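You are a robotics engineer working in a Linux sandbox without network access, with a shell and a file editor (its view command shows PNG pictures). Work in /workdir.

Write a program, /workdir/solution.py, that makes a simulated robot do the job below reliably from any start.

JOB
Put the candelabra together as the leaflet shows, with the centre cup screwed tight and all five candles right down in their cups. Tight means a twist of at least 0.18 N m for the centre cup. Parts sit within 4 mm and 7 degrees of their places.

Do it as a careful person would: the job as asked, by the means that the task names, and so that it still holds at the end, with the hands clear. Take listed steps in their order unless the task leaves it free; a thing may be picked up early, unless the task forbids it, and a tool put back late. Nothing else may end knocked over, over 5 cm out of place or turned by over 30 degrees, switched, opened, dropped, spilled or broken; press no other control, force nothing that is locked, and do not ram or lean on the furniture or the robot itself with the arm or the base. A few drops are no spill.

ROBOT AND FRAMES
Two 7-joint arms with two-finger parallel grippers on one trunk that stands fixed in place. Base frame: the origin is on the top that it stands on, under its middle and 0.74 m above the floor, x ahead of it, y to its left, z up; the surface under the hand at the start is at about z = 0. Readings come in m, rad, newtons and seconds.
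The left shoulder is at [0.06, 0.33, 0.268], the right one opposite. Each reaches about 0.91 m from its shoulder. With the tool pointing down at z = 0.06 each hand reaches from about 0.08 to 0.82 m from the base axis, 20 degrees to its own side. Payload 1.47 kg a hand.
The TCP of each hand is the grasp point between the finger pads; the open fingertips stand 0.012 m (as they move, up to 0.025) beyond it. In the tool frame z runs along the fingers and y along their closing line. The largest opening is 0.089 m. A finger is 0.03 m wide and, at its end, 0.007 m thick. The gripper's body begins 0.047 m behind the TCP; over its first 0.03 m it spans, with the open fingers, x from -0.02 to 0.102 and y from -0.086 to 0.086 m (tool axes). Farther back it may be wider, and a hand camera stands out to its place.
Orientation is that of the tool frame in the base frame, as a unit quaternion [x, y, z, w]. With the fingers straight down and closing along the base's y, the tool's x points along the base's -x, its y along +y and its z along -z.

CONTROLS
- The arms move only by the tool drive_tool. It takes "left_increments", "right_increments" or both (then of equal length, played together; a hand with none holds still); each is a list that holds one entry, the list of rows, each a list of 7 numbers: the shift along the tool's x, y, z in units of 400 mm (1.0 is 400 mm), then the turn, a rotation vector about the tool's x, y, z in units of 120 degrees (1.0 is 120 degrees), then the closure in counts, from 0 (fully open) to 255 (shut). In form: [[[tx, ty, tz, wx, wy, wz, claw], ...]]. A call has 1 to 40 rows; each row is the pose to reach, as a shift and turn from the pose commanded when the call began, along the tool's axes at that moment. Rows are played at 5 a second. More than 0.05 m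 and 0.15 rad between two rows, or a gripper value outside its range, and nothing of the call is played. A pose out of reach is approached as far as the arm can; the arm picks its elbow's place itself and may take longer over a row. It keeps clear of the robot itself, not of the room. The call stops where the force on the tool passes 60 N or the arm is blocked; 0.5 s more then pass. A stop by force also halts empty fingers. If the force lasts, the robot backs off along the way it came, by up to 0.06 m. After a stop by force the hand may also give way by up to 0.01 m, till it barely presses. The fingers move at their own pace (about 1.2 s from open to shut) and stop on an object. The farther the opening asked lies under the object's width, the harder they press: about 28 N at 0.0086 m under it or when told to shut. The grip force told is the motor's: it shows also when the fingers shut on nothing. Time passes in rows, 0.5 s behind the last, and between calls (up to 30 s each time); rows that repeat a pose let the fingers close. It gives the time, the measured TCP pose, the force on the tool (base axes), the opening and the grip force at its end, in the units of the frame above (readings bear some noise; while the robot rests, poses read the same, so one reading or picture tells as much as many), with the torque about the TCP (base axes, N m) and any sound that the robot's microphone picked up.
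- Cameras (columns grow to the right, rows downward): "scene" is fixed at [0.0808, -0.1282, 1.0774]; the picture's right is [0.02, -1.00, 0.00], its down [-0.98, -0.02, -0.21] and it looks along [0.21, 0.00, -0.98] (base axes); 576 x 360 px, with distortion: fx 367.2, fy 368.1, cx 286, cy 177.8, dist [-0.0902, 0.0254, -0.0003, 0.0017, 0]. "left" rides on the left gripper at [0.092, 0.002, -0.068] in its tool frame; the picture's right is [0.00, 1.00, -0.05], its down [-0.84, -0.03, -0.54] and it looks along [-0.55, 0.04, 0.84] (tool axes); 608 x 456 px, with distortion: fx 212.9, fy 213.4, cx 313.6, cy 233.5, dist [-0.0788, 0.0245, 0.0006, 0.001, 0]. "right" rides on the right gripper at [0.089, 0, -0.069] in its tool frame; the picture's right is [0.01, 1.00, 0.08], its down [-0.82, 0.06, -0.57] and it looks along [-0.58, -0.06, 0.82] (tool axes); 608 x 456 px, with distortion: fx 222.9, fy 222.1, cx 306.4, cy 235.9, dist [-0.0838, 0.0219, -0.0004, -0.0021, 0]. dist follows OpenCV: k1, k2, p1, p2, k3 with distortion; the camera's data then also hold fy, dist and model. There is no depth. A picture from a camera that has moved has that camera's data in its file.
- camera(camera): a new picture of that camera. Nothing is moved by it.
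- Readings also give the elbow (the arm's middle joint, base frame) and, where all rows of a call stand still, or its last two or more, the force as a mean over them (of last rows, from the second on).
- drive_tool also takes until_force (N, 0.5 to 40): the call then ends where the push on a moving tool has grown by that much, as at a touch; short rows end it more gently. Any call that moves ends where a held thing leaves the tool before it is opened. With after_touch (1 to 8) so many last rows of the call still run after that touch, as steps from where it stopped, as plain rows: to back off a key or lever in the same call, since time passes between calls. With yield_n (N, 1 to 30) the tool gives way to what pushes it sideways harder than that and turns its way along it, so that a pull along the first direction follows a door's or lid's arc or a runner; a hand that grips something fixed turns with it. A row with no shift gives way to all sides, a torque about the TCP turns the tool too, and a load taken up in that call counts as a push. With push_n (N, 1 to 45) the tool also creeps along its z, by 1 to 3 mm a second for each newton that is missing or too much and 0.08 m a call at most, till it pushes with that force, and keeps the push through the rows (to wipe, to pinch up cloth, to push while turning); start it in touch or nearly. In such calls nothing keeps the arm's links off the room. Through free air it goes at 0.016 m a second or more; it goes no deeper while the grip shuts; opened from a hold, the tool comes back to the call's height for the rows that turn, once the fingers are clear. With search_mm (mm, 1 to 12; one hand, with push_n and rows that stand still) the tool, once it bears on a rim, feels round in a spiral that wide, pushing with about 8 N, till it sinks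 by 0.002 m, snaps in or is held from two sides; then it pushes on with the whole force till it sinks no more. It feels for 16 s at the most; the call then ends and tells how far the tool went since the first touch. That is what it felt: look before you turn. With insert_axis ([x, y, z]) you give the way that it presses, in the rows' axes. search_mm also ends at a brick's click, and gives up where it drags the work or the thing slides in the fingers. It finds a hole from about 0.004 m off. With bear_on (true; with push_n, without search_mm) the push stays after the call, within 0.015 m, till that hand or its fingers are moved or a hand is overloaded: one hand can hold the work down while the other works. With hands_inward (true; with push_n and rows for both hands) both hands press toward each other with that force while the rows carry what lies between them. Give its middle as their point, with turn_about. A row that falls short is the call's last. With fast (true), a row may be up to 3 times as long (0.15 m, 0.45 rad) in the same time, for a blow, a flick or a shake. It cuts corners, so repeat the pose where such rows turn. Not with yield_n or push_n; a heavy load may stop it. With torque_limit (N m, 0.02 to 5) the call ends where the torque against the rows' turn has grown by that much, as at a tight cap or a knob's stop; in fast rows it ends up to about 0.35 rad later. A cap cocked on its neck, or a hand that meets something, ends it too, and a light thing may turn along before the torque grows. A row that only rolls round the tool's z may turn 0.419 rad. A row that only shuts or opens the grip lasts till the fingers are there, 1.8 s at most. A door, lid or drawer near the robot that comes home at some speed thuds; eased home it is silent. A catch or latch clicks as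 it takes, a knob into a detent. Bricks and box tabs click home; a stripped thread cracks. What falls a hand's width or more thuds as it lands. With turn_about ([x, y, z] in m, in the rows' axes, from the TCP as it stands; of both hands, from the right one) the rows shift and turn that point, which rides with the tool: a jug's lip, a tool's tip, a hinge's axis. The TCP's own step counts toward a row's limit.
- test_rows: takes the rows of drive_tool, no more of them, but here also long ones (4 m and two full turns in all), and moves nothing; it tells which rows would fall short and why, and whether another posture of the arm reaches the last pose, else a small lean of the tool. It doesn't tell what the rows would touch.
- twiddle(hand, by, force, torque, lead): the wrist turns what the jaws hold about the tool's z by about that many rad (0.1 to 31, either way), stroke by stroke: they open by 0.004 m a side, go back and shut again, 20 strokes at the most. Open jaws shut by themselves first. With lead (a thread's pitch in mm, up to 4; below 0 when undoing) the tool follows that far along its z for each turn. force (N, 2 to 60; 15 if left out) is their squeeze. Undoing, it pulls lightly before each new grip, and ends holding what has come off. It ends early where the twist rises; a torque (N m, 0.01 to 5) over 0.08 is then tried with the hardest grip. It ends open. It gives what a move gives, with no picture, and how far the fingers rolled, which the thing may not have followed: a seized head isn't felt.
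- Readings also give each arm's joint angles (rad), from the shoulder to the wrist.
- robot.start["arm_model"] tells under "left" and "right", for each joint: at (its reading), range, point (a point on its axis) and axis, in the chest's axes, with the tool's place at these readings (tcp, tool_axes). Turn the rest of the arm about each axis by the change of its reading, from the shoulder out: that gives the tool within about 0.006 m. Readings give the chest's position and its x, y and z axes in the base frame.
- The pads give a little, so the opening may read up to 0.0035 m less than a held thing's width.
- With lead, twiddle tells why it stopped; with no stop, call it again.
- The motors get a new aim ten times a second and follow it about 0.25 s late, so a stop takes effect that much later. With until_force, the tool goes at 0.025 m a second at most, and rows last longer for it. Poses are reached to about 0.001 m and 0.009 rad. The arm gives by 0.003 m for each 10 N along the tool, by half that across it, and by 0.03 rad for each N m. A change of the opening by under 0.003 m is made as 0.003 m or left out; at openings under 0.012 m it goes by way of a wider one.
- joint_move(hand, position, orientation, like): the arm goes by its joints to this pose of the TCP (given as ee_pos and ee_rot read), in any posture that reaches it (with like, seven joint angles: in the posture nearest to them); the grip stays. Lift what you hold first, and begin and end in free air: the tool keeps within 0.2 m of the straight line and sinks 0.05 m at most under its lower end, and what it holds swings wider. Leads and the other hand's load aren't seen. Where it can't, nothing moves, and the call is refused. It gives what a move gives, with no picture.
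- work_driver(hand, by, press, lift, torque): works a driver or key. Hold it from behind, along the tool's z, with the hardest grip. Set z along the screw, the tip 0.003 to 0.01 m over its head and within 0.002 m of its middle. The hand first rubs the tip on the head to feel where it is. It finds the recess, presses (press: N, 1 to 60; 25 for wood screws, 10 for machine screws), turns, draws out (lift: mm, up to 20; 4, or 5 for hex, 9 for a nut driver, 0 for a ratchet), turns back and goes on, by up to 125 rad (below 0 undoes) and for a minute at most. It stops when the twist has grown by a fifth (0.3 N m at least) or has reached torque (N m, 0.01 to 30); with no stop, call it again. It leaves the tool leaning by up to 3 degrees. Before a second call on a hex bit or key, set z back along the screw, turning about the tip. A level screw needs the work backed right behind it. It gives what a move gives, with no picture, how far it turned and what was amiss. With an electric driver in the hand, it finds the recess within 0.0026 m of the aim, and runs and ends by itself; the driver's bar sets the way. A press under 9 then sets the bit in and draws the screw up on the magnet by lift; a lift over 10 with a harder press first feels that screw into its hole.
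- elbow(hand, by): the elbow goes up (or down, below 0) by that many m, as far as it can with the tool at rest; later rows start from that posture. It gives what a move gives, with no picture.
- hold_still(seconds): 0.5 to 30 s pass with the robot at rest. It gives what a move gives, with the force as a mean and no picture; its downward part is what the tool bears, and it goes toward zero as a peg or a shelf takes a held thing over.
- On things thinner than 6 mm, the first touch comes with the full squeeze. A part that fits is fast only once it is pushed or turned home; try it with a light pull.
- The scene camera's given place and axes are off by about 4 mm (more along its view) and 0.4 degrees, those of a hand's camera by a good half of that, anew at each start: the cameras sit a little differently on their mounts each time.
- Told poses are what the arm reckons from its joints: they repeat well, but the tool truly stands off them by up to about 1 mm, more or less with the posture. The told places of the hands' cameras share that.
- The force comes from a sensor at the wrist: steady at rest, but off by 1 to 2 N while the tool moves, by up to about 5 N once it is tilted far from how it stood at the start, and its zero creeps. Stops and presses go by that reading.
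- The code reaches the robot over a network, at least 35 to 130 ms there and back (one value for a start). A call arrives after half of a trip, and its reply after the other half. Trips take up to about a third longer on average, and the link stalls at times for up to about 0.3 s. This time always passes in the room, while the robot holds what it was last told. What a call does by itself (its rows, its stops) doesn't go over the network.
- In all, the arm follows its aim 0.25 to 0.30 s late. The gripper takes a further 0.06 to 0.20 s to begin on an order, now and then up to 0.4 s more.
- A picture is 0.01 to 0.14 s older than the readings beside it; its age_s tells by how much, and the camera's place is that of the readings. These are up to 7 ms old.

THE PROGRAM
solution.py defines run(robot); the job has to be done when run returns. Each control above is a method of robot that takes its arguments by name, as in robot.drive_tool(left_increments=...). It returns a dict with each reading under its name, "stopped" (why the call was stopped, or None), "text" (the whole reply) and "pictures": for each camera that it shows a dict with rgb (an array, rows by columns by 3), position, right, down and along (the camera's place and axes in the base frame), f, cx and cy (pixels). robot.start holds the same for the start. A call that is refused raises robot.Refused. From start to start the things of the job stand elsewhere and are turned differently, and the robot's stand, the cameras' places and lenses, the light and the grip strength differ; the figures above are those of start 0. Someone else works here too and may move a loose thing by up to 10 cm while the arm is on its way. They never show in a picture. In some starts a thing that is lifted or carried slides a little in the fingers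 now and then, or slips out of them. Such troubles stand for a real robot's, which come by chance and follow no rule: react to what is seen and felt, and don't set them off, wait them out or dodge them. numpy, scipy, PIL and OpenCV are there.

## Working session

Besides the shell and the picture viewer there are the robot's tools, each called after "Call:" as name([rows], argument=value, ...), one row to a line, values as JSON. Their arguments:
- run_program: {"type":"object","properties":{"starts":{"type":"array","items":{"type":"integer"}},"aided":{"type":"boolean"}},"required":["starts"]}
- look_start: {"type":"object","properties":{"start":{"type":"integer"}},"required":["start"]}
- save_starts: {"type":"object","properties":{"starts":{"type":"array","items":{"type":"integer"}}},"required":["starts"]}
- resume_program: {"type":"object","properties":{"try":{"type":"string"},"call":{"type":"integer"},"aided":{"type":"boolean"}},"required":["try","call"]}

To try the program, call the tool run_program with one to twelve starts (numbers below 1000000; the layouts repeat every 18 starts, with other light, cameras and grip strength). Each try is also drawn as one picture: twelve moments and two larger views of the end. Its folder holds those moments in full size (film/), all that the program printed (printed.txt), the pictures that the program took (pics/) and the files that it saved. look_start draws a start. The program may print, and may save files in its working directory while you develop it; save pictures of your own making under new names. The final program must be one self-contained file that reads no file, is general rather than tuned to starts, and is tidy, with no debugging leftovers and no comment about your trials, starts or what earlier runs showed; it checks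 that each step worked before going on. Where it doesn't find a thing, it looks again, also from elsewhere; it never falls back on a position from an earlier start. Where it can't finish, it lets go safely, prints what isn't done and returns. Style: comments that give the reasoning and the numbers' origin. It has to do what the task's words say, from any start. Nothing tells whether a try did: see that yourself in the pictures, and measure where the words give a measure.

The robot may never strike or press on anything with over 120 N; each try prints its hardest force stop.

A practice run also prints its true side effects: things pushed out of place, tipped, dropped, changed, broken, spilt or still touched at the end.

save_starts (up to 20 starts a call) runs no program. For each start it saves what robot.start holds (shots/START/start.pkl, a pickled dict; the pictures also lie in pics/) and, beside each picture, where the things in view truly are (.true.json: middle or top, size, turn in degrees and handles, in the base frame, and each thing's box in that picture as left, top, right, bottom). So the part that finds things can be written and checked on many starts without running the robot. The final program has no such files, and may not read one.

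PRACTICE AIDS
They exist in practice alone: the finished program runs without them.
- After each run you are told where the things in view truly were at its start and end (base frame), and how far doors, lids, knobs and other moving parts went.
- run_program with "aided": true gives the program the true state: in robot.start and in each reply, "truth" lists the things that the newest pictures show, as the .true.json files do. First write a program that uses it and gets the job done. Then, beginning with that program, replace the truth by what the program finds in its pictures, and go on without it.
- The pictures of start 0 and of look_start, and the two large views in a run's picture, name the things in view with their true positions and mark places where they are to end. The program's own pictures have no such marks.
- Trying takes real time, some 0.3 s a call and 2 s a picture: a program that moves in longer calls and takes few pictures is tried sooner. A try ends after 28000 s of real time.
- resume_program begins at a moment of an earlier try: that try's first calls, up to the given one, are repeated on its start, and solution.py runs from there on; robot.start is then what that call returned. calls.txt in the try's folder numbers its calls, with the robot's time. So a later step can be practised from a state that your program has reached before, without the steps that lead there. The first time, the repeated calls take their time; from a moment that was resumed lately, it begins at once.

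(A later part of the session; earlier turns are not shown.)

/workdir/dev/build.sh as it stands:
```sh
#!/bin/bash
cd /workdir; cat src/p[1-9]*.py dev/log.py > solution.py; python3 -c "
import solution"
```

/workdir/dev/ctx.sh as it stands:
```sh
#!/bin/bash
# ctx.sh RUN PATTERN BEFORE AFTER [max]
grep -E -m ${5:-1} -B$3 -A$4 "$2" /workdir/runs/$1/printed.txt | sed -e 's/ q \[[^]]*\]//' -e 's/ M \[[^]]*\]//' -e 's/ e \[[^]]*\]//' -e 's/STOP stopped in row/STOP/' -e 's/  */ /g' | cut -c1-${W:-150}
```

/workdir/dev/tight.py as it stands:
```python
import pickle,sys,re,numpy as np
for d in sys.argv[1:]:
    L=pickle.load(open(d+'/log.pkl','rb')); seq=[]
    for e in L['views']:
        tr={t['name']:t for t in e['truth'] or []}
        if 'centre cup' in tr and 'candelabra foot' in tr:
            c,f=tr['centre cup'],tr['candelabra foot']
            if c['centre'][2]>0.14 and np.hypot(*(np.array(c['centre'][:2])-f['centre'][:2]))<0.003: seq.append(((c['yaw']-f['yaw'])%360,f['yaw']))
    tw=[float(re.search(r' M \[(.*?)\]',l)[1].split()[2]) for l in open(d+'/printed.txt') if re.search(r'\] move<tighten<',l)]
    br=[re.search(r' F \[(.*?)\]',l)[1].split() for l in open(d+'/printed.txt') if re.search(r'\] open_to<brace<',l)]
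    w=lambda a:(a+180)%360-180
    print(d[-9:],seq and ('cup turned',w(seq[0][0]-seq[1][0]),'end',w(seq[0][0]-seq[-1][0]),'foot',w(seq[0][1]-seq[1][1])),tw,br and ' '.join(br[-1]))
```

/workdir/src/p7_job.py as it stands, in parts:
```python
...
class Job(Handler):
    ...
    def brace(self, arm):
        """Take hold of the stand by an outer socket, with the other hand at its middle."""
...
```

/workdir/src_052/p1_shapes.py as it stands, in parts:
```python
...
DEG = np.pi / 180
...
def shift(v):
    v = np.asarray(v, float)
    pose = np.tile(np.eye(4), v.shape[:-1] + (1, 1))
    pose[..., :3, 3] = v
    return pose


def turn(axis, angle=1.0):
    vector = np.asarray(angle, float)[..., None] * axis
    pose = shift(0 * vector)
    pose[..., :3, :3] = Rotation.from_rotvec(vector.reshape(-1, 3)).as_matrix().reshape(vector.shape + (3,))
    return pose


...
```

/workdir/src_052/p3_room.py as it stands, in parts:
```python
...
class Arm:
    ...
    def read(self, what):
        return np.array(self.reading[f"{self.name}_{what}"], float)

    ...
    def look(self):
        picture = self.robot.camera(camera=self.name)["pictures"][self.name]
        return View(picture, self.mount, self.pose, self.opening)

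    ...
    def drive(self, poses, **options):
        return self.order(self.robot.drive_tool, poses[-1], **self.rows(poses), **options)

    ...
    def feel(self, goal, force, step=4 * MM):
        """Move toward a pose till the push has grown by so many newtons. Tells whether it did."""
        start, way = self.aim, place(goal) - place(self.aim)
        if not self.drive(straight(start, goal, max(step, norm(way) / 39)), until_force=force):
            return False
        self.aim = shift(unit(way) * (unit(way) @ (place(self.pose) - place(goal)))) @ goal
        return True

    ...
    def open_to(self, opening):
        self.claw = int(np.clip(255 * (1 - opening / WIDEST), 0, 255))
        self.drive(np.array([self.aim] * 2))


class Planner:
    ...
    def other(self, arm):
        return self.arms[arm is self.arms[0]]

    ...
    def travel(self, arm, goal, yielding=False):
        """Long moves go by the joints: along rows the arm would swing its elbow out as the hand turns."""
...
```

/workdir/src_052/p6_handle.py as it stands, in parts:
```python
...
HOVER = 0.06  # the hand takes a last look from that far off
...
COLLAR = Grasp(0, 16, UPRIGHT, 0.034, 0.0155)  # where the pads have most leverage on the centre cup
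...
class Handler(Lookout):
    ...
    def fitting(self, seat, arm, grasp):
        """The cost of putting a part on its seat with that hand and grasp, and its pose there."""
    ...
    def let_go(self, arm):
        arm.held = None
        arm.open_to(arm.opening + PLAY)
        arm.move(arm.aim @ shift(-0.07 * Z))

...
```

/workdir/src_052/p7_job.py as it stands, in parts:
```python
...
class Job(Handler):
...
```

```bash
cd /workdir && W=210 dev/ctx.sh 053_start1024 "held up" 22 16; echo ......; W=190 dev/ctx.sh 053_start1024 "not between" 10 4
```

```text
 [192] run_down<advance<persist l [ 341.8 -155.1 196.6] yaw 50.9 lean 0.6 F [ 0.1 -0.1 -0.1] op 44.3 t 470.4 {'fingers rolled': 12.566, 'strokes': 6}
 [193] run_down<advance<persist l [ 341.6 -155.1 193.7] yaw 50.6 lean 1.0 F [ 0.1 -0.5 0.2] op 44.3 t 533.1 STOP the twist at the wrist rose to the torque asked for {'fingers rolled': 11.903, 'strokes': 7}
 [194] open_to<let_go<advance l [ 341.6 -155.1 193.6] yaw 50.6 lean 1.0 F [ 0.2 -0.6 0.2] op 64.5 t 534.5 
 [195] move<let_go<advance l [ 342.9 -155.9 264. ] yaw 50.6 lean 0.9 F [ 0.1 -0.4 0.2] op 64.5 t 536.2 
 [196] look 52 left
* track foot 0.59 err [0.5 0.2 0.1] yaw -0.7 tilt 0.0/0 (0.1s)
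* gauge centre cup rise 0.1 agree 0.55 err [0.5 0.2 0.6] tilt 0.0/0 (0.4s)
* ==== tighten centre cup after call 196 [snap 5]
 [197] open_to<tighten<persist l [ 343. -155.8 263.8] yaw 50.7 lean 1.1 F [ 0. -0.2 0. ] op 46.4 t 538.4 
 [198] travel<tighten<persist l [ 341.6 -154.8 241.5] yaw 28.7 lean 0.2 F [-0.1 -0.8 0.2] op 46.4 t 539.9 
 [199] feel<tighten<persist l [ 341.3 -155.1 181.7] yaw 28.8 lean 0.1 F [ 0.1 -0.5 0.5] op 46.4 t 543.7 
 [200] open_to<brace<tighten r [ 305.2 -535.4 340. ] yaw 48.6 lean 0.1 F [-0.1 -0.5 0.4] op 49.1 t 544.8 
 [201] travel<brace<tighten r [ 421.6 -428.7 263.1] yaw 94.0 lean 31.3 F [ 0.2 -0.7 0.7] op 49.1 t 547.4 
 [202] travel<brace<tighten r [ 476.1 -273.9 162.1] yaw 138.3 lean 62.2 F [ 0.3 -1.1 0.9] op 49.7 t 549.7 
 [203] feel<brace<tighten r [ 435.9 -238.4 134.4] yaw 138.4 lean 62.2 F [ 0.4 -0.9 1. ] op 49.1 t 553.5 
 [204] open_to<brace<tighten r [ 435.8 -238.5 134.3] yaw 138.3 lean 62.2 F [ 0.1 -1.1 1.2] op 28.9 t 555.0 
 [205] move<tighten<persist l [ 341.1 -155.2 181.7] yaw 46.7 lean 0.2 F [ 0.1 -0.5 -0.1] op 46.4 t 556.7 
 [206] open_to<tighten<persist l [ 341. -155.2 181.7] yaw 46.7 lean 0.2 F [-0.4 0.2 0.4] op 33.5 t 558.1 
 [207] move<tighten<persist l [ 341. -155.1 181.7] yaw 44.0 lean 0.2 F [0. 0. 0.1] op 33.5 t 559.2 
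 [208] move<tighten<persist l [ 341. -155.1 181.7] yaw 41.1 lean 0.1 F [-0.5 -0.3 0.2] op 33.5 t 560.3 
 [209] move<tighten<persist l [ 341. -155.1 181.7] yaw 38.0 lean 0.2 F [-0.3 -0.2 0.4] op 33.5 t 561.4 
 [210] move<tighten<persist l [ 341.8 -154.8 188.5] yaw 35.1 lean 0.2 F [-1.2 4.1 11.3] op 32.7 t 562.5 STOP 2 (left hand): the force on the tool passed its limit a {'stops so far': '1, the hardest at 60 N'}
 TROUBLE the left hand was held up [snap 6]
* ==== recover centre cup after call 210 [snap 7]
 [211] open_to<free_hands<recover l [ 340.6 -154.7 181.7] yaw 35.5 lean 0.3 F [ 0.2 -0.2 0.1] op 52.9 t 564.0 {'stops so far': '1, the hardest at 60 N'}
 [212] feel<free_hands<recover l [ 340.6 -154.8 242.5] yaw 35.5 lean 0.3 F [ 0. -0.4 -0.1] op 52.9 t 567.8 {'stops so far': '1, the hardest at 60 N'}
 [213] open_to<free_hands<recover r [ 436.2 -238.8 133.7] yaw 138.6 lean 61.8 F [ 0.3 -0.9 0.8] op 49.7 t 569.3 {'stops so far': '1, the hardest at 60 N'}
 [214] feel<free_hands<recover r [ 475.6 -274. 161.8] yaw 138.5 lean 61.8 F [ 0.3 -0.8 0.9] op 49.7 t 573.2 {'stops so far': '1, the hardest at 60 N'}
 [215] travel<park<make_room l [379.5 330.7 339.6] yaw -179.8 lean 0.3 F [ 0.4 -0.7 0.2] op 52.9 t 576.0 {'stops so far': '1, the hardest at 60 N'}
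 [216] travel<look_at<<genexpr> r [ 404.3 -152.3 325. ] yaw 179.9 lean 0.3 F [-0.2 -0.5 0.4] op 49.7 t 578.0 {'stops so far': '1, the hardest at 60 N'}
 [217] open_to<look_at<<genexpr> r [ 404.6 -152.2 325.1] yaw 179.9 lean 0.3 F [ 0. -0.5 0.3] op 88.3 t 579.6 {'stops so far': '1, the hardest at 60 N'}
 [218] look 53 right
 [219] travel<look_at<<genexpr> r [ 279.2 -157.3 325. ] yaw -0.1 lean 0.0 F [ 0. -0.4 0.2] op 88.3 t 584.2 {'stops so far': '1, the hardest at 60 N'}
 [220] look 54 right
* track foot 0.49 err [0.5 0.2 0.1] yaw -0.8 tilt 0.0/0 (0.3s)
* ==== tighten centre cup after call 220 [snap 8]
 [221] open_to<tighten<persist l [379.7 330.5 339.9] yaw 180.0 lean 0.2 F [ 0.1 -0.5 -0.2] op 45.9 t 586.6 {'stops so far': '1, the hardest at 60 N'}
 [222] travel<park<make_room r [ 358.6 -334.9 333.5] yaw -155.9 lean 0.2 F [ 0.1 -0.4 0. ] op 88.3 t 589.9 {'stops so far': '1, the hardest at 60 N'}
 [223] travel<park<make_room r [ 305.4 -535.8 340. ] yaw 48.3 lean 0.3 F [ 0. -0.2 0.2] op 88.3 t 593.1 {'stops so far': '1, the hardest at 60 N'}
......
* ==== advance drip pan after call 268 [snap 10]
* plan #5 drip pan left slant -0 cost 0.13 from [ 0.34 0. -0.01]/0 to [ 0.26 -0.08 0.1 ]/0 fit (3.0s)
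 [269] open_to<take<pick l [379.5 330.2 339.8] yaw 179.9 lean 0.3 F [ 0.1 -0.5 0. ] op 75.6 t 679.5 {'stops so far': '1, the hardest at 60 N'}
 [270] travel<park<make_room r [ 360.6 -439.5 340.3] yaw 68.2 lean 0.0 F [ 0. -0.2 0.2] op 75.6 t 681.7 {'stops so far': '1, the hardest at 60 N'}
 [271] travel<take<pick l [339.6 2.6 169.7] yaw -179.9 lean 0.4 F [ 0. -0.2 0.5] op 75.6 t 683.5 {'stops so far': '1, the hardest at 60 N'}
 [272] travel<take<pick l [340. 3.5 76.4] yaw 180.0 lean 0.3 F [ 0.1 -0.2 0.2] op 75.6 t 684.7 {'stops so far': '1, the hardest at 60 N'}
 [273] look 60 left
* track drip pan 0.87 err [-0.5 -0.5 -0.4] tilt 0.0/0 (0.1s)
 [274] feel<take<pick l [339.9 1.9 16. ] yaw 180.0 lean 0.2 F [ 0.1 -0.2 0.3] op 75.6 t 688.8 {'stops so far': '1, the hardest at 60 N'}
 [275] open_to<take<pick l [340.7 1.3 17.3] yaw -179.9 lean 0.2 F [0.5 0. 2.9] op 0.0 t 691.0 {'stops so far': '1, the hardest at 60 N'}
 TROUBLE the drip pan is not between the fingers as it should be [snap 11]
* ==== recover drip pan after call 275 [snap 12]
 [276] open_to<free_hands<recover l [341.1 0.7 18.3] yaw -180.0 lean 0.3 F [-0.4 -0.4 4.6] op 19.7 t 692.5 {'stops so far': '1, the hardest at 60 N'}
 [277] feel<free_hands<recover l [340.2 1.9 76.3] yaw -179.9 lean 0.2 F [ 0.1 -0.2 0. ] op 20.0 t 696.4 {'stops so far': '1, the hardest at 60 N'}
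 [278] travel<park<make_room l [339.7 2.3 170.9] yaw -179.9 lean 0.3 F [ 0.3 -0.3 0.2] op 20.0 t 697.9 {'stops so far': '1, the hardest at 60 N'}
```

```bash
cd /workdir && grep -E "^\s+\[(20[4-9]|21[0-1]|22[6-9]|23[0-9]|24[0-9])\]" runs/053_start1024/printed.txt | sed -e 's/ q \[[^]]*\]//' -e "s/{'stops so far.*//" -e 's/  */ /g' | cut -c1-190; grep -E "^ *(209|210|211)\b" runs/053_start1024/calls.txt | cut -c1-600; ls runs/053_start1024/film
```

```text
 [204] open_to<brace<tighten r [ 435.8 -238.5 134.3] e [-0.1 -0. 0.1] yaw 138.3 lean 62.2 F [ 0.1 -1.1 1.2] M [-0.01 -0.07 -0.03] op 28.9 t 555.0 
 [205] move<tighten<persist l [ 341.1 -155.2 181.7] e [-0.4 -0.4 0.3] yaw 46.7 lean 0.2 F [ 0.1 -0.5 -0.1] M [0.08 0.02 0.02] op 46.4 t 556.7 
 [206] open_to<tighten<persist l [ 341. -155.2 181.7] e [-0.5 -0.4 0.3] yaw 46.7 lean 0.2 F [-0.4 0.2 0.4] M [0.06 0.02 0.04] op 33.5 t 558.1 
 [207] move<tighten<persist l [ 341. -155.1 181.7] e [-0.5 -0.3 0.3] yaw 44.0 lean 0.2 F [0. 0. 0.1] M [0.05 0.02 0.16] op 33.5 t 559.2 
 [208] move<tighten<persist l [ 341. -155.1 181.7] e [-0.5 -0.3 0.3] yaw 41.1 lean 0.1 F [-0.5 -0.3 0.2] M [ 0.06 -0.03 0.17] op 33.5 t 560.3 
 [209] move<tighten<persist l [ 341. -155.1 181.7] e [-0.5 -0.3 0.3] yaw 38.0 lean 0.2 F [-0.3 -0.2 0.4] M [0.03 0.04 0.18] op 33.5 t 561.4 
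 [210] move<tighten<persist l [ 341.8 -154.8 188.5] e [0. 0. 0.] yaw 35.1 lean 0.2 F [-1.2 4.1 11.3] M [ 0.26 0.15 -0.07] op 32.7 t 562.5 STOP stopped in row 2 (left hand): the force on the 
 [211] open_to<free_hands<recover l [ 340.6 -154.7 181.7] e [0. 0. 0.] yaw 35.5 lean 0.3 F [ 0.2 -0.2 0.1] M [0.05 0.04 0.01] op 52.9 t 564.0 
 [226] feel<tighten<persist l [ 342.1 -153.8 181.2] e [-0.4 -0. -0.2] yaw -106.3 lean 0.1 F [ 0.2 -0.2 0. ] M [0.04 0.04 0. ] op 45.9 t 601.6 
 [227] open_to<brace<tighten r [ 305.4 -535.6 340. ] e [ 0.3 -0. 0. ] yaw 48.5 lean 0.3 F [ 0. -0.1 0.2] M [ 0.03 0. -0.01] op 48.3 t 603.3 
 [228] travel<brace<tighten r [ 397.4 -421.8 242.6] e [0.2 0.2 0.3] yaw 172.2 lean 32.2 F [ 0.2 -0.4 0.4] M [0.05 0.02 0.01] op 48.3 t 606.8 
 [229] travel<brace<tighten r [ 447.5 -292.3 162.5] e [ 0.2 -0.3 0.2] yaw -72.2 lean 62.0 F [ 0.5 -1.2 0.7] M [0.03 0.01 0.01] op 48.3 t 610.0 
 [230] feel<brace<tighten r [ 431.4 -241.7 134.1] e [ 0.3 -0.1 -0.1] yaw -72.3 lean 61.9 F [ 0.5 -1.2 0.6] M [0.04 0.02 0.02] op 48.3 t 613.6 
 [231] open_to<brace<tighten r [ 431.2 -241.9 134.1] e [ 0.1 -0.3 -0.1] yaw -72.2 lean 61.9 F [-0.5 -1.2 1. ] M [0.02 0.02 0.04] op 28.9 t 615.3 
 [232] move<tighten<persist l [ 342.1 -153.8 181.3] e [-0.4 -0. -0.1] yaw -88.2 lean 0.1 F [ 0.1 -0.4 0.1] M [0.07 0.03 0. ] op 45.9 t 617.0 
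 [233] open_to<tighten<persist l [ 342.3 -153.8 181.3] e [-0.2 -0. -0.1] yaw -88.2 lean 0.2 F [ 0.2 -0.2 0.4] M [0.04 0. 0.01] op 33.5 t 618.4 
 [234] move<tighten<persist l [ 342.3 -153.8 181.3] e [-0.2 -0. -0.1] yaw -91.1 lean 0.1 F [ 0.5 -0.1 0.4] M [0.04 0.05 0.11] op 33.5 t 619.5 
 [235] move<tighten<persist l [ 342.3 -153.8 181.3] e [-0.2 -0. -0.1] yaw -94.1 lean 0.1 F [ 0.1 -0.3 0.4] M [0.06 0.03 0.15] op 33.5 t 620.5 
 [236] move<tighten<persist l [ 342.3 -153.8 181.3] e [-0.2 -0. -0.1] yaw -96.8 lean 0.1 F [-0.3 -0.4 0.3] M [0.04 0.03 0.15] op 33.5 t 621.6 
 [237] move<tighten<persist l [ 342.3 -153.8 181.3] e [-0.2 -0. -0.1] yaw -100.0 lean 0.1 F [ 0.2 -0.6 0.3] M [0.06 0.08 0.17] op 33.5 t 622.7 
 [238] move<tighten<persist l [ 342.3 -153.8 181.3] e [-0.2 -0. -0.1] yaw -103.0 lean 0.1 F [-0.3 -0.5 0.4] M [0.04 0.03 0.23] op 33.5 t 623.8 
 [239] move<tighten<persist l [ 342.3 -153.8 181.3] e [-0.2 -0. -0.1] yaw -105.9 lean 0.1 F [-0.2 -0.5 0.3] M [0.06 0.01 0.22] op 33.5 t 624.8 
 [240] move<tighten<persist l [ 342.3 -153.8 181.3] e [-0.2 -0. -0.1] yaw -109.0 lean 0.1 F [ 0.2 -0.2 0.2] M [0.04 0.02 0.26] op 33.5 t 625.9 
 [241] move<tighten<persist l [ 342.3 -153.8 181.3] e [-0.2 -0. -0.1] yaw -111.8 lean 0.1 F [ 0.2 -0.1 0.4] M [0.03 0.02 0.28] op 33.5 t 627.0 
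 [242] move<tighten<persist l [ 342.3 -153.8 181.3] e [-0.2 -0. -0.1] yaw -114.7 lean 0.1 F [-0.4 -0.3 0.3] M [ 0.05 -0.01 0.31] op 33.5 t 628.0 
 [243] open_to<let_go<tighten l [ 342.3 -153.8 181.2] e [-0.2 -0. -0.2] yaw -115.3 lean 0.1 F [ 0.1 -0.1 0.2] M [0.03 0.02 0.01] op 53.7 t 629.5 
 [244] move<let_go<tighten l [ 342.2 -153.5 252.1] e [-0.3 0.3 0.7] yaw -115.2 lean 0.1 F [0.3 0. 0.2] M [0. 0.04 0. ] op 53.7 t 631.1 
 [245] open_to<let_go<tighten r [ 431.2 -241.9 134.1] e [ 0.1 -0.3 -0.1] yaw -72.2 lean 61.9 F [ 0.4 -1. 0.7] M [0.01 0.01 0.01] op 49.1 t 632.6 
 [246] move<let_go<tighten r [ 449.7 -300.7 167.2] e [-0.3 -0.2 0.2] yaw -72.2 lean 61.9 F [ 0.4 -1. 0.4] M [0.05 0.02 0.01] op 49.1 t 634.3 
 [247] look 55 left
 [248] open_to<take<pick r [ 449.6 -300.5 167. ] e [-0.4 -0. -0. ] yaw -72.2 lean 61.9 F [ 0.4 -1.2 0.4] M [ 0.06 0.02 -0.01] op 75.3 t 639.1 
 [249] travel<park<make_room l [443.7 109.9 320.7] e [-0.5 0.4 -0.3] yaw -147.7 lean 0.7 F [ 0.2 -0.3 -0.1] M [0.03 0.03 0.01] op 53.7 t 641.5 
209 561.4 s drive_tool
210 562.5 s drive_tool
211 564.0 s drive_tool
00_0s.png
01_37s.png
02_61s.png
03_102s.png
04_146s.png
05_270s.png
06_341s.png
07_561s.png
08_773s.png
09_1013s.png
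10_1125s.png
11_1313s.png
```

View /workdir/runs/053_start1024/film/07_561s.png

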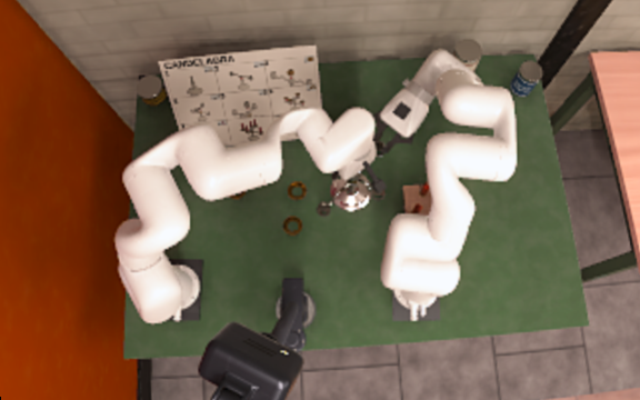

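```bash
cd /workdir && grep -l "stops so far" runs/*/printed.txt | while read f; do echo $f $(grep -m1 "stops so far" $f | sed -e 's/ q \[[^]]*\]//' -e 's/ e \[[^]]*\]//' -e 's/  */ /g' | cut -c1-60) $(grep "stops so far" $f | tail -1 | grep -o "'stops so far.*"); done; grep -c "move<tighten" runs/*/printed.txt | awk -F: '{s+=$2; n+=($2>0)} END {print s, n}'; python3 dev/tight.py runs/053_* | cut -c1-200
```

```text
runs/009_start0/printed.txt [31] travel<look_at<run l [230.9 306.8 303.9] yaw 64.9 lean 'stops so far': 1}
runs/033_start206/printed.txt [217] open_to<tighten<persist r [ 386.6 -156.7 187.4] yaw 1 'stops so far': '1, the hardest at 60 N'}
runs/043_start302/printed.txt [580] travel<look_at<<genexpr> l [ 349.3 -236.1 210.8] yaw 'stops so far': '1, the hardest at 131 N'}
runs/043_start303/printed.txt [332] travel<look_at<<genexpr> r [565.9 -87.4 212.3] yaw -6 'stops so far': '1, the hardest at 60 N'}
runs/043_start305/printed.txt [1292] travel<look_at<<genexpr> l [573.2 19.8 137.1] yaw -5 'stops so far': '1, the hardest at 88 N'}
runs/053_start1024/printed.txt [210] move<tighten<persist l [ 341.8 -154.8 188.5] yaw 35.1 'stops so far': '1, the hardest at 60 N'}
461 51
start1024 ('cup turned', 2.0, 'end', 28.0, 'foot', 0.0) [0.02, 0.16, 0.17, 0.18, -0.07, 0.0, 0.11, 0.15, 0.15, 0.17, 0.23, 0.22, 0.26, 0.28, 0.31] -0.5 -1.2 1.
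start1025 ('cup turned', 17.0, 'end', 17.0, 'foot', 0.0) [-0.01, 0.17, 0.19, 0.22, 0.25, 0.28, 0.32] -1.2 0.3 1.
start1026 ('cup turned', 23.0, 'end', 23.0, 'foot', 0.0) [0.01, 0.16, 0.16, 0.18, 0.22, 0.24, 0.27, 0.3, 0.32] -2.3 -1.3 0.
start1027 ('cup turned', 23.0, 'end', 24.0, 'foot', 0.0) [0.01, 0.13, 0.12, 0.2, 0.25, 0.22, 0.28, 0.25, 0.32] 1.8 -0.1 1.2
start1028 ('cup turned', 21.0, 'end', 21.0, 'foot', 0.0) [0.0, 0.12, 0.16, 0.18, 0.23, 0.24, 0.26, 0.32] -0.2 -1.1 0.5
start1029 ('cup turned', 22.0, 'end', 22.0, 'foot', 1.0) [0.0, 0.17, 0.19, 0.21, 0.22, 0.24, 0.27, 0.18, 0.17, 0.24, 0.29, 0.34] 1.2 -0.2 -0.4
start1030 ('cup turned', 26.0, 'end', 26.0, 'foot', 0.0) [0.0, 0.13, 0.13, 0.16, 0.21, 0.19, 0.23, 0.28, 0.26, 0.32] 0.5 0.1 -0.8
start1031 ('cup turned', 29.0, 'end', 29.0, 'foot', 0.0) [0.02, 0.13, 0.16, 0.18, 0.2, 0.21, 0.23, 0.24, 0.28, 0.31, 0.32] -1.2 -0.5 -1.3
start1032 ('cup turned', 23.0, 'end', 23.0, 'foot', 0.0) [0.01, 0.12, 0.16, 0.18, 0.22, 0.23, 0.25, 0.28, 0.31] -0.1 -0.4 -0.3
start1033 ('cup turned', 14.0, 'end', 14.0, 'foot', 0.0) [0.0, 0.19, 0.22, 0.22, 0.27, 0.23, 0.11, 0.21, 0.27, 0.32] 0.4 0.7 -0.1
start1034 ('cup turned', 31.0, 'end', 30.0, 'foot', 0.0) [-0.01, 0.09, 0.12, 0.14, 0.15, 0.18, 0.16, 0.16, 0.2, 0.22, 0.23, 0.21, 0.24] 0. 0.6 -0.8
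start1038 ('cup turned', 14.0, 'end', 7.0, 'foot', 0.0) [0.01, 0.18, 0.23, 0.27, 0.3, 0.36] -0.4 -0.3 0.3
```

```bash
cd /workdir && cat dev/tight.py dev/cupyaw.py | cut -c1-260; python3 dev/cupyaw.py runs/053_start1038 runs/053_start1034 | cut -c1-900; python3 dev/tight.py runs/044_* runs/051_* runs/033_*| cut -c1-170
```

```text
import pickle,sys,re,numpy as np
for d in sys.argv[1:]:
    L=pickle.load(open(d+'/log.pkl','rb')); seq=[]
    for e in L['views']:
        tr={t['name']:t for t in e['truth'] or []}
        if 'centre cup' in tr and 'candelabra foot' in tr:
            c,f=tr['centre cup'],tr['candelabra foot']
            if c['centre'][2]>0.14 and np.hypot(*(np.array(c['centre'][:2])-f['centre'][:2]))<0.003: seq.append(((c['yaw']-f['yaw'])%360,f['yaw']))
    tw=[float(re.search(r' M \[(.*?)\]',l)[1].split()[2]) for l in open(d+'/printed.txt') if re.search(r'\] move<tighten<',l)]
    br=[re.search(r' F \[(.*?)\]',l)[1].split() for l in open(d+'/printed.txt') if re.search(r'\] open_to<brace<',l)]
    w=lambda a:(a+180)%360-180
    print(d[-9:],seq and ('cup turned',w(seq[0][0]-seq[1][0]),'end',w(seq[0][0]-seq[-1][0]),'foot',w(seq[0][1]-seq[1][1])),tw,br and ' '.join(br[-1]))
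import pickle,sys
for d in sys.argv[1:]:
    L=pickle.load(open(d+'/log.pkl','rb')); out=[]
    for e in L['views']:
        tr={t['name']:t for t in e['truth'] or []}
        if 'centre cup' in tr and 'candelabra foot' in tr and tr['centre cup']['centre'][2]>0.14:
            c,f=tr['centre cup'],tr['candelabra foot']; s=((c['yaw']-f['yaw'])%360,f['yaw'],[round(x*1000) for x in f['centre'][:2]])
            if not out or out[-1][1]!=s: out.append((e['call'],s))
    print(d,out[:12])
runs/053_start1038 [(225, (184.0, -70.0, [406, 147])), (236, (184.0, -70.0, [405, 147])), (260, (170.0, -70.0, [405, 147])), (383, (170.0, -71.0, [404, 145])), (411, (170.0, -73.0, [405, 147])), (433, (169.0, -71.0, [405, 147])), (454, (170.0, -72.0, [405, 147])), (477, (177.0, -72.0, [405, 147]))]
runs/053_start1034 [(206, (315.0, -137.0, [389, -157])), (217, (314.0, -137.0, [389, -157])), (244, (283.0, -137.0, [389, -157])), (351, (284.0, -136.0, [387, -157])), (375, (284.0, -137.0, [387, -156]))]
_start400 ('cup turned', 18.0, 'end', 18.0, 'foot', 0.0) [-0.01, 0.13, 0.16, 0.2, 0.2, 0.27, 0.33] -2.8 -0.3 0.3
_start401 ('cup turned', 20.0, 'end', 20.0, 'foot', 0.0) [-0.01, 0.09, 0.1, 0.16, 0.23, 0.21, 0.26, 0.31] 0.1 -0.1 0.3
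_start402 ('cup turned', 24.0, 'end', 24.0, 'foot', 0.0) [0.01, 0.11, 0.16, 0.15, 0.23, 0.22, 0.25, 0.3, 0.32] -0.2 -0.9 1.1
_start403 ('cup turned', 18.0, 'end', 18.0, 'foot', 0.0) [0.02, 0.18, 0.17, 0.23, 0.24, 0.29, 0.34] 0.7 -1.3 1.2
_start404 ('cup turned', 14.0, 'end', 11.0, 'foot', 0.0) [-0.02, 0.15, 0.18, 0.22, 0.24, 0.27] 0.1 -1.4 1.
_start405 ('cup turned', 17.0, 'end', 17.0, 'foot', 0.0) [-0.01, 0.16, 0.16, 0.22, 0.23, 0.27, 0.31] 3.3 -0.6 0.5
_start406 ('cup turned', 26.0, 'end', 25.0, 'foot', 0.0) [0.01, 0.14, 0.16, 0.2, 0.21, 0.21, 0.26, 0.22, 0.33, 0.37] -1.6 -0.7 -0.3
_start407 ('cup turned', 26.0, 'end', 26.0, 'foot', 0.0) [0.0, 0.11, 0.13, 0.15, 0.16, 0.17, 0.2, 0.25, 0.27, 0.31] -2. 1.2 0.9
_start408 ('cup turned', 21.0, 'end', 20.0, 'foot', 0.0) [0.0, 0.14, 0.12, 0.19, 0.19, 0.25, 0.27, 0.31] 0.3 -0.2 0.2
_start409 ('cup turned', 20.0, 'end', 20.0, 'foot', 0.0) [0.0, 0.14, 0.17, 0.19, 0.22, 0.25, 0.29, 0.32] -0.4 -0.3 -0.4
_start410 ('cup turned', 18.0, 'end', 18.0, 'foot', 0.0) [0.01, 0.16, 0.18, 0.22, 0.25, 0.27, 0.31] 2. -1.7 0.5
_start411 ('cup turned', 17.0, 'end', 17.0, 'foot', 0.0) [0.01, 0.16, 0.19, 0.24, 0.24, 0.29, 0.35] -0.2 -1. 0.8
start1011 ('cup turned', 23.0, 'end', 23.0, 'foot', 0.0) [0.0, 0.13, 0.16, 0.17, 0.19, 0.21, 0.27, 0.28, 0.34] -0.8 -0.2 -0.2
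start1015 ('cup turned', 9.0, 'end', 30.0, 'foot', 1.0) [0.0, 0.04, 0.08, 0.06, 0.02, 0.03, 0.02, 0.03, 0.04, 0.03, 0.04, 0.07, 0.11, 0.0, 0.15, 0.26, 0.29, 0.31] 1. -0.2
start1018 ('cup turned', 17.0, 'end', 17.0, 'foot', 0.0) [-0.01, 0.14, 0.15, 0.2, 0.23, 0.25, 0.3] 1.7 -0.3 -0.7
start1019 ('cup turned', 23.0, 'end', 23.0, 'foot', 0.0) [0.0, 0.11, 0.15, 0.18, 0.21, 0.21, 0.25, 0.29, 0.33] 0.6 -1.5 -1.
start1020 ('cup turned', 20.0, 'end', 20.0, 'foot', 0.0) [0.01, 0.13, 0.2, 0.21, 0.24, 0.26, 0.28, 0.32] 0.3 -0.9 0.3
start1021 ('cup turned', 18.0, 'end', 18.0, 'foot', 0.0) [-0.01, 0.16, 0.16, 0.2, 0.22, 0.28, 0.31] -0.1 0.3 0.5
start1022 ('cup turned', 27.0, 'end', 26.0, 'foot', 0.0) [-0.03, 0.08, 0.05, 0.04, 0.05, 0.18, 0.21, 0.23, 0.19, 0.28] 0.2 -1.5 0.3
start1023 ('cup turned', 14.0, 'end', 9.0, 'foot', 1.0) [-0.01, 0.15, 0.2, 0.23, 0.27, 0.28] 2.9 -0.2 1.8
_start100 ('cup turned', 30.0, 'end', 30.0, 'foot', 0.0) [-0.01, 0.08, 0.1, 0.15, 0.16, 0.16, 0.17, 0.2, 0.17, 0.17, 0.25, 0.26, 0.26] 0.7 -0.4 -0.5
3_start18 ('cup turned', 12.0, 'end', 13.0, 'foot', 0.0) [0.01, 0.22, 0.23, 0.25, 0.27, 0.33] -1.5 -0.3 3.4
_start200 ('cup turned', 20.0, 'end', 20.0, 'foot', 0.0) [0.01, 0.14, 0.16, 0.17, 0.23, 0.26, 0.27, 0.3] 0.1 0.9 1.1
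_start201 [] [] []
_start204 ('cup turned', 17.0, 'end', 17.0, 'foot', 0.0) [0.02, 0.17, 0.22, 0.24, 0.29, 0.29, 0.39] 0.1 -0.4 -0.5
_start205 ('cup turned', 25.0, 'end', 25.0, 'foot', 0.0) [0.01, 0.13, 0.12, 0.15, 0.19, 0.18, 0.25, 0.24, 0.27, 0.31] -0.7 0.7 0.1
_start206 ('cup turned', 30.0, 'end', 30.0, 'foot', 2.0) [-0.01, 0.09, 0.14, 0.13, 0.16, 0.21, 0.22, 0.24, 0.26, 0.32] 0.1 -0.1 0.8
_start207 ('cup turned', 20.0, 'end', 20.0, 'foot', 0.0) [-0.02, 0.12, 0.14, 0.18, 0.19, 0.24, 0.24, 0.28] 3.4 -0.4 2.
_start212 ('cup turned', 21.0, 'end', 20.0, 'foot', 0.0) [-0.01, 0.11, 0.1, 0.18, 0.17, 0.22, 0.26, 0.32] 2.5 0.1 0.1
_start214 ('cup turned', 27.0, 'end', 27.0, 'foot', 0.0) [-0.01, 0.09, 0.12, 0.13, 0.18, 0.21, 0.2, 0.24, 0.29, 0.31] -0.7 -0.9 -1.
_start215 ('cup turned', 17.0, 'end', 17.0, 'foot', 0.0) [0.01, 0.16, 0.18, 0.19, 0.26, 0.29, 0.28] -0.7 0.8 -1.2
_start217 ('cup turned', 20.0, 'end', 20.0, 'foot', 0.0) [0.0, 0.12, 0.15, 0.16, 0.21, 0.24, 0.27, 0.28] -1.8 2.7 1.4
```

```bash
cd /workdir && cat dev/x_tight.py | cut -c1-220; cat dev/resume.py | cut -c1-220; for r in 053_start1038 051_start1023 044_start404; do echo == $r; n=$(grep -n "^\* lower candle" runs/$r/printed.txt | tail -1 | cut -d: -f1); sed -n "$((n-10)),${n}p" runs/$r/printed.txt | grep lower | sed -e 's/ q \[[^]]*\]//' -e 's/ e \[[^]]*\]//' -e 's/  */ /g' | cut -c1-135; done; grep -il "crack" runs/*/printed.txt runs/*/calls.txt; for f in runs/*/printed.txt; do grep -E "tighten|x_tight|twist" $f | grep -oP ' M \[\K[^]]*' | awk -v f=$f '{v=$3<0?-$3:$3; if(v>m)m=v} END{if(m>0.38)print f,m}'; done
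```

```text
def _work(self):
    self.persist(self.tighten, self.seats[3])
    self.persist(self.advance, self.seats[4])
Job.work = _work
Job.withdraw = lambda self: None
Job.undone = lambda self: []
# usage: resume.py RUN SNAP  -> solution.py that carries on from that snapshot
import sys,pickle,base64,subprocess
subprocess.run('/workdir/dev/build.sh')
L=pickle.load(open(sys.argv[1]+'/log.pkl','rb')); tag,call,blob=L['snaps'][int(sys.argv[2])]
open('/workdir/solution.py','a').write(f'''
import base64 as _b64
_BLOB = {base64.b64encode(blob)!r}
def _jinit(self, robot):
    SH = {{s.name: s for s in (FOOT, *KIT)}}
    class U(_pk.Unpickler):
        def persistent_load(s, p): return {{'shape':lambda:SH[p[1]],'class':lambda:globals()[p[1]],'none':lambda:None,'robot':lambda:robot}}[p[0]]()
    job, extra = U(_io.BytesIO(_zlib.decompress(_b64.b64decode(_BLOB)))).load()
    self.__dict__.update(job.__dict__); _LOG_JOB[:] = [self]; _LOG['calls'] = {call}
Job.__init__ = _jinit
Job.prepare = lambda self: None
''' + (open(sys.argv[3]).read() if len(sys.argv)>3 else ''))
print('resume at call',call,tag)
== 053_start1038
 [469] feel<lower<insert l [403.9 146.9 271.4] yaw -93.2 lean 0.6 F [ 0.4 -0.7 0.5] M [-0.05 0.01 0.03] op 20.7 t 1076.3 STOP stopped i
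 [470] press<lower<insert l [403.5 146.5 265. ] yaw -92.8 lean 0.3 F [ 0.8 -1.5 5.9] M [-0.15 0.01 0.22] op 20.7 t 1081.8 
 [471] press<lower<insert l [403.9 146.9 260. ] yaw -92.8 lean 0.2 F [ 0.3 -1.6 6.1] M [-0.15 0.06 0.19] op 20.7 t 1087.2 
 [472] press<lower<insert l [404. 146.6 254.6] yaw -93.0 lean 0.3 F [-1.1 -0.9 10.2] M [-0.11 0.16 0.21] op 20.7 t 1092.6 
 [473] press<lower<insert l [404. 146.6 254.6] yaw -92.8 lean 0.3 F [-0.9 -0.4 9.9] M [ 0.07 -0.03 0.16] op 20.7 t 1098.0 
 [474] press<lower<insert l [404. 146.9 254.6] yaw -93.1 lean 0.2 F [ 2.7 -2.2 0.8] M [-0.1 -0.15 0.04] op 20.7 t 1100.2 
* lower candle True calls 6 off(tool) [-0.9 0.1 0.2] (0.1s)
== 051_start1023
 [421] feel<lower<insert l [385.2 110.4 272.6] yaw -144.4 lean 16.2 F [-0.1 -1.2 1.6] M [ 0.2 -0.04 -0.09] op 20.6 t 1001.5 STOP stoppe
 [422] press<lower<insert l [385.4 110.4 260.2] yaw -144.0 lean 16.7 F [-0.8 -1.6 5.6] M [ 0. 0.08 -0.03] op 20.6 t 1007.0 
 [423] press<lower<insert l [384.8 109.5 256.3] yaw -144.0 lean 16.3 F [-2.2 -1. 7.4] M [0.16 0.05 0.05] op 20.6 t 1012.5 
 [424] press<lower<insert l [384.8 109.4 252.9] yaw -144.1 lean 16.4 F [-3.3 -1.2 9.6] M [0.17 0.04 0.06] op 20.6 t 1017.9 
 [425] press<lower<insert l [384.8 109.2 251.9] yaw -144.2 lean 16.5 F [-3.4 -1.9 9.5] M [ 0.25 0.19 -0.01] op 20.6 t 1023.4 
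 [426] press<lower<insert l [384.4 109.6 251.9] yaw -144.5 lean 16.4 F [ 1. -3.8 1.4] M [ 0.04 -0.03 -0.09] op 20.6 t 1025.6 
* lower candle True calls 6 off(tool) [-0.2 -0.5 1.7] (0.1s)
== 044_start404
 [499] feel<lower<insert l [ 387.7 -157.4 272.2] yaw 91.2 lean 0.1 F [ 1.5 0.2 -0.8] M [0.03 0.25 0.03] op 20.9 t 1202.4 STOP stopped i
 [500] press<lower<insert l [ 387.4 -158.3 265.2] yaw 91.1 lean 0.5 F [0.9 0.2 6.8] M [0. 0.27 0.23] op 20.9 t 1207.8 
 [501] press<lower<insert l [ 387.3 -158.6 259.8] yaw 91.6 lean 0.4 F [0.5 0. 6.7] M [-0.01 0.27 0.23] op 20.9 t 1213.3 
 [502] press<lower<insert l [ 387.4 -159. 255. ] yaw 91.1 lean 0.6 F [ 0.8 -0.5 8.9] M [-0.03 0.27 0.15] op 20.9 t 1218.7 
 [503] press<lower<insert l [ 387.4 -159.1 255. ] yaw 91.5 lean 0.6 F [-0.9 2.3 9.5] M [0.05 0.32 0.17] op 20.9 t 1224.2 
 [504] press<lower<insert l [ 387.3 -158.8 255. ] yaw 91.1 lean 0.8 F [ 2.2 -3.9 0.6] M [-0.2 0.14 0.07] op 20.9 t 1226.5 
* lower candle True calls 6 off(tool) [ 1.4 0. -1. ] (0.1s)
runs/021_start7/printed.txt 0.47
runs/033_start204/printed.txt 0.39
runs/043_start302/printed.txt 0.43
```

```bash
cd /workdir && grep -n "====" runs/053_start1038/printed.txt | head -9; cat > dev/x_break.py <<'EOF'
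def _work(self):
    seat = self.seats[3]
    options = [(*self.fitting(seat, arm, COLLAR), arm) for arm in self.arms]
    _, pose, arm = min(options, key=lambda option: option[0])
    tool = pose @ COLLAR.tool
    arm.open_to(COLLAR.width + 0.012)
    self.travel(arm, shift(HOVER * Z) @ tool)
    arm.feel(tool, 5)
    self.brace(self.other(arm))
    idle = arm.read("moment")[2]
    arm.open_to(0)
    out, angle = [], 0
    def step(d):
        nonlocal angle
        arm.drive(np.array([arm.aim @ turn(Z, d * DEG)] * 3)); angle += d
        m = arm.read("moment")[2] - idle
        tr = {t['name']: t for t in arm.look().truth}
        out.append((angle, round(float(m), 2), tr.get('centre cup', {}).get('yaw')))
        return m
    for _ in range(10): step(-1.5)
    for _ in range(12):
        if step(3) > 0.48: break
    for _ in range(6): step(-1.5)
    self.let_go(arm); self.let_go(self.other(arm))
    print('RESULT', out)
Job.work = _work
Job.withdraw = lambda self: None
Job.undone = lambda self: []
EOF
k=$(grep -m1 "==== advance drip pan" runs/053_start1038/printed.txt | grep -oP 'snap \K\d+'); python3 dev/resume.py runs/053_start1038 $k dev/x_break.py
```

```text
165:* ==== advance long branch after call 146 [snap 0]
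189:* ==== advance bead after call 163 [snap 1]
216:* ==== advance short branch after call 183 [snap 2]
240:* ==== advance centre cup after call 200 [snap 3]
258:* ==== advance centre cup after call 215 [snap 4]
286:* ==== tighten centre cup after call 236 [snap 5]
312:* ==== advance drip pan after call 260 [snap 6]
343:* ==== advance drip pan after call 284 [snap 7]
367:* ==== advance drip pan after call 304 [snap 8]
resume at call 260 advance
```

Call:
resume_program(try="053_start1038", call=260, aided=true)

```text
start 1038: the program ran to its end; ended at 694 s after 71 calls; force stops 0; side effects: none; picture: runs/054_start1038/film.png
truly, at the start (base frame, m): long branch middle [0.626, 0.25, 0.018], turned -146.0 degrees; spacer bead middle [0.521, 0.395, 0.008], turned 9.0 degrees; short branch middle [0.415, -0.139, 0.018], turned -76.0 degrees; drip pan middle [0.245, 0.12, 0.002], turned 137.0 degrees; drip pan middle [0.482, 0.513, 0.002], turned -172.0 degrees; drip pan middle [0.589, 0.46, 0.002], turned 114.0 degrees; drip pan middle [0.396, 0.289, 0.002], turned 19.0 degrees; red candle middle [0.276, 0.016, 0.051], turned -144.0 degrees; red candle middle [0.233, -0.025, 0.051], turned 92.0 degrees; red candle middle [0.189, -0.066, 0.051], turned -163.0 degrees; red candle middle [0.296, -0.048, 0.051], turned -42.0 degrees; red candle middle [0.252, -0.089, 0.051], turned 98.0 degrees; centre cup middle [0.43, 0.011, 0.02], turned -134.0 degrees; candle holder block middle [0.253, -0.047, 0.009], turned -137.0 degrees; candelabra foot middle [0.406, 0.147, 0.077], turned -70.0 degrees; wax taper tin middle [0.454, -0.362, 0.063], turned -82.0 degrees
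truly, at the end (base frame, m): long branch middle [0.405, 0.147, 0.112], turned -160.0 degrees; spacer bead middle [0.405, 0.147, 0.118], turned 120.0 degrees; short branch middle [0.405, 0.147, 0.15], turned -70.0 degrees; drip pan middle [0.245, 0.12, 0.002], turned 137.0 degrees; drip pan middle [0.482, 0.513, 0.002], turned -172.0 degrees; drip pan middle [0.589, 0.46, 0.002], turned 114.0 degrees; drip pan middle [0.396, 0.289, 0.002], turned 19.0 degrees; red candle middle [0.276, 0.016, 0.051], turned -144.0 degrees; red candle middle [0.233, -0.025, 0.051], turned 92.0 degrees; red candle middle [0.189, -0.066, 0.051], turned -163.0 degrees; red candle middle [0.296, -0.048, 0.051], turned -42.0 degrees; red candle middle [0.252, -0.089, 0.051], turned 98.0 degrees; centre cup middle [0.405, 0.147, 0.168], turned 96.0 degrees; candelabra foot middle [0.405, 0.147, 0.077], turned -70.0 degrees; candle holder block middle [0.253, -0.047, 0.009], turned -137.0 degrees; leaflet middle [0.794, 0.161, 0.129], turned -122.0 degrees
                                                                                                                                                                                                                                                                                                                                                                                                                                                                                                                                                                                                                                                                                                                                                                                                                                                                                                                                                                                                                                                                                                                                                                                                                                                                                                                                                                                                   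                                                                                                                                                                                                                                                                                                                                                                                                                                                                                                                                                                                                                                                                                                                                                                                                                                                                                                                                                                                                                                                                                                                                                                       
cpu 3 calls 331 views 25
```

```bash
cd /workdir && grep RESULT runs/054_start1038/printed.txt | cut -c1-900
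```

```text
RESULT [(-1.5, -0.26, 101.0), (-3.0, -0.26, 102.0), (-4.5, -0.21, 104.0), (-6.0, -0.21, 105.0), (-7.5, -0.21, 107.0), (-9.0, -0.18, 108.0), (-10.5, -0.19, 110.0), (-12.0, -0.17, 111.0), (-13.5, -0.15, 113.0), (-15.0, -0.11, 114.0), (-12.0, 0.16, 112.0), (-9.0, 0.2, 109.0), (-6.0, 0.21, 106.0), (-3.0, 0.25, 103.0), (0.0, 0.28, 100.0), (3.0, 0.31, 97.0), (6.0, 0.41, 94.0), (9.0, 0.36, 91.0), (12.0, 0.51, 88.0), (10.5, -0.28, 89.0), (9.0, -0.42, 90.0), (7.5, -0.38, 92.0), (6.0, -0.37, 93.0), (4.5, -0.34, 95.0), (3.0, -0.28, 96.0)]
```

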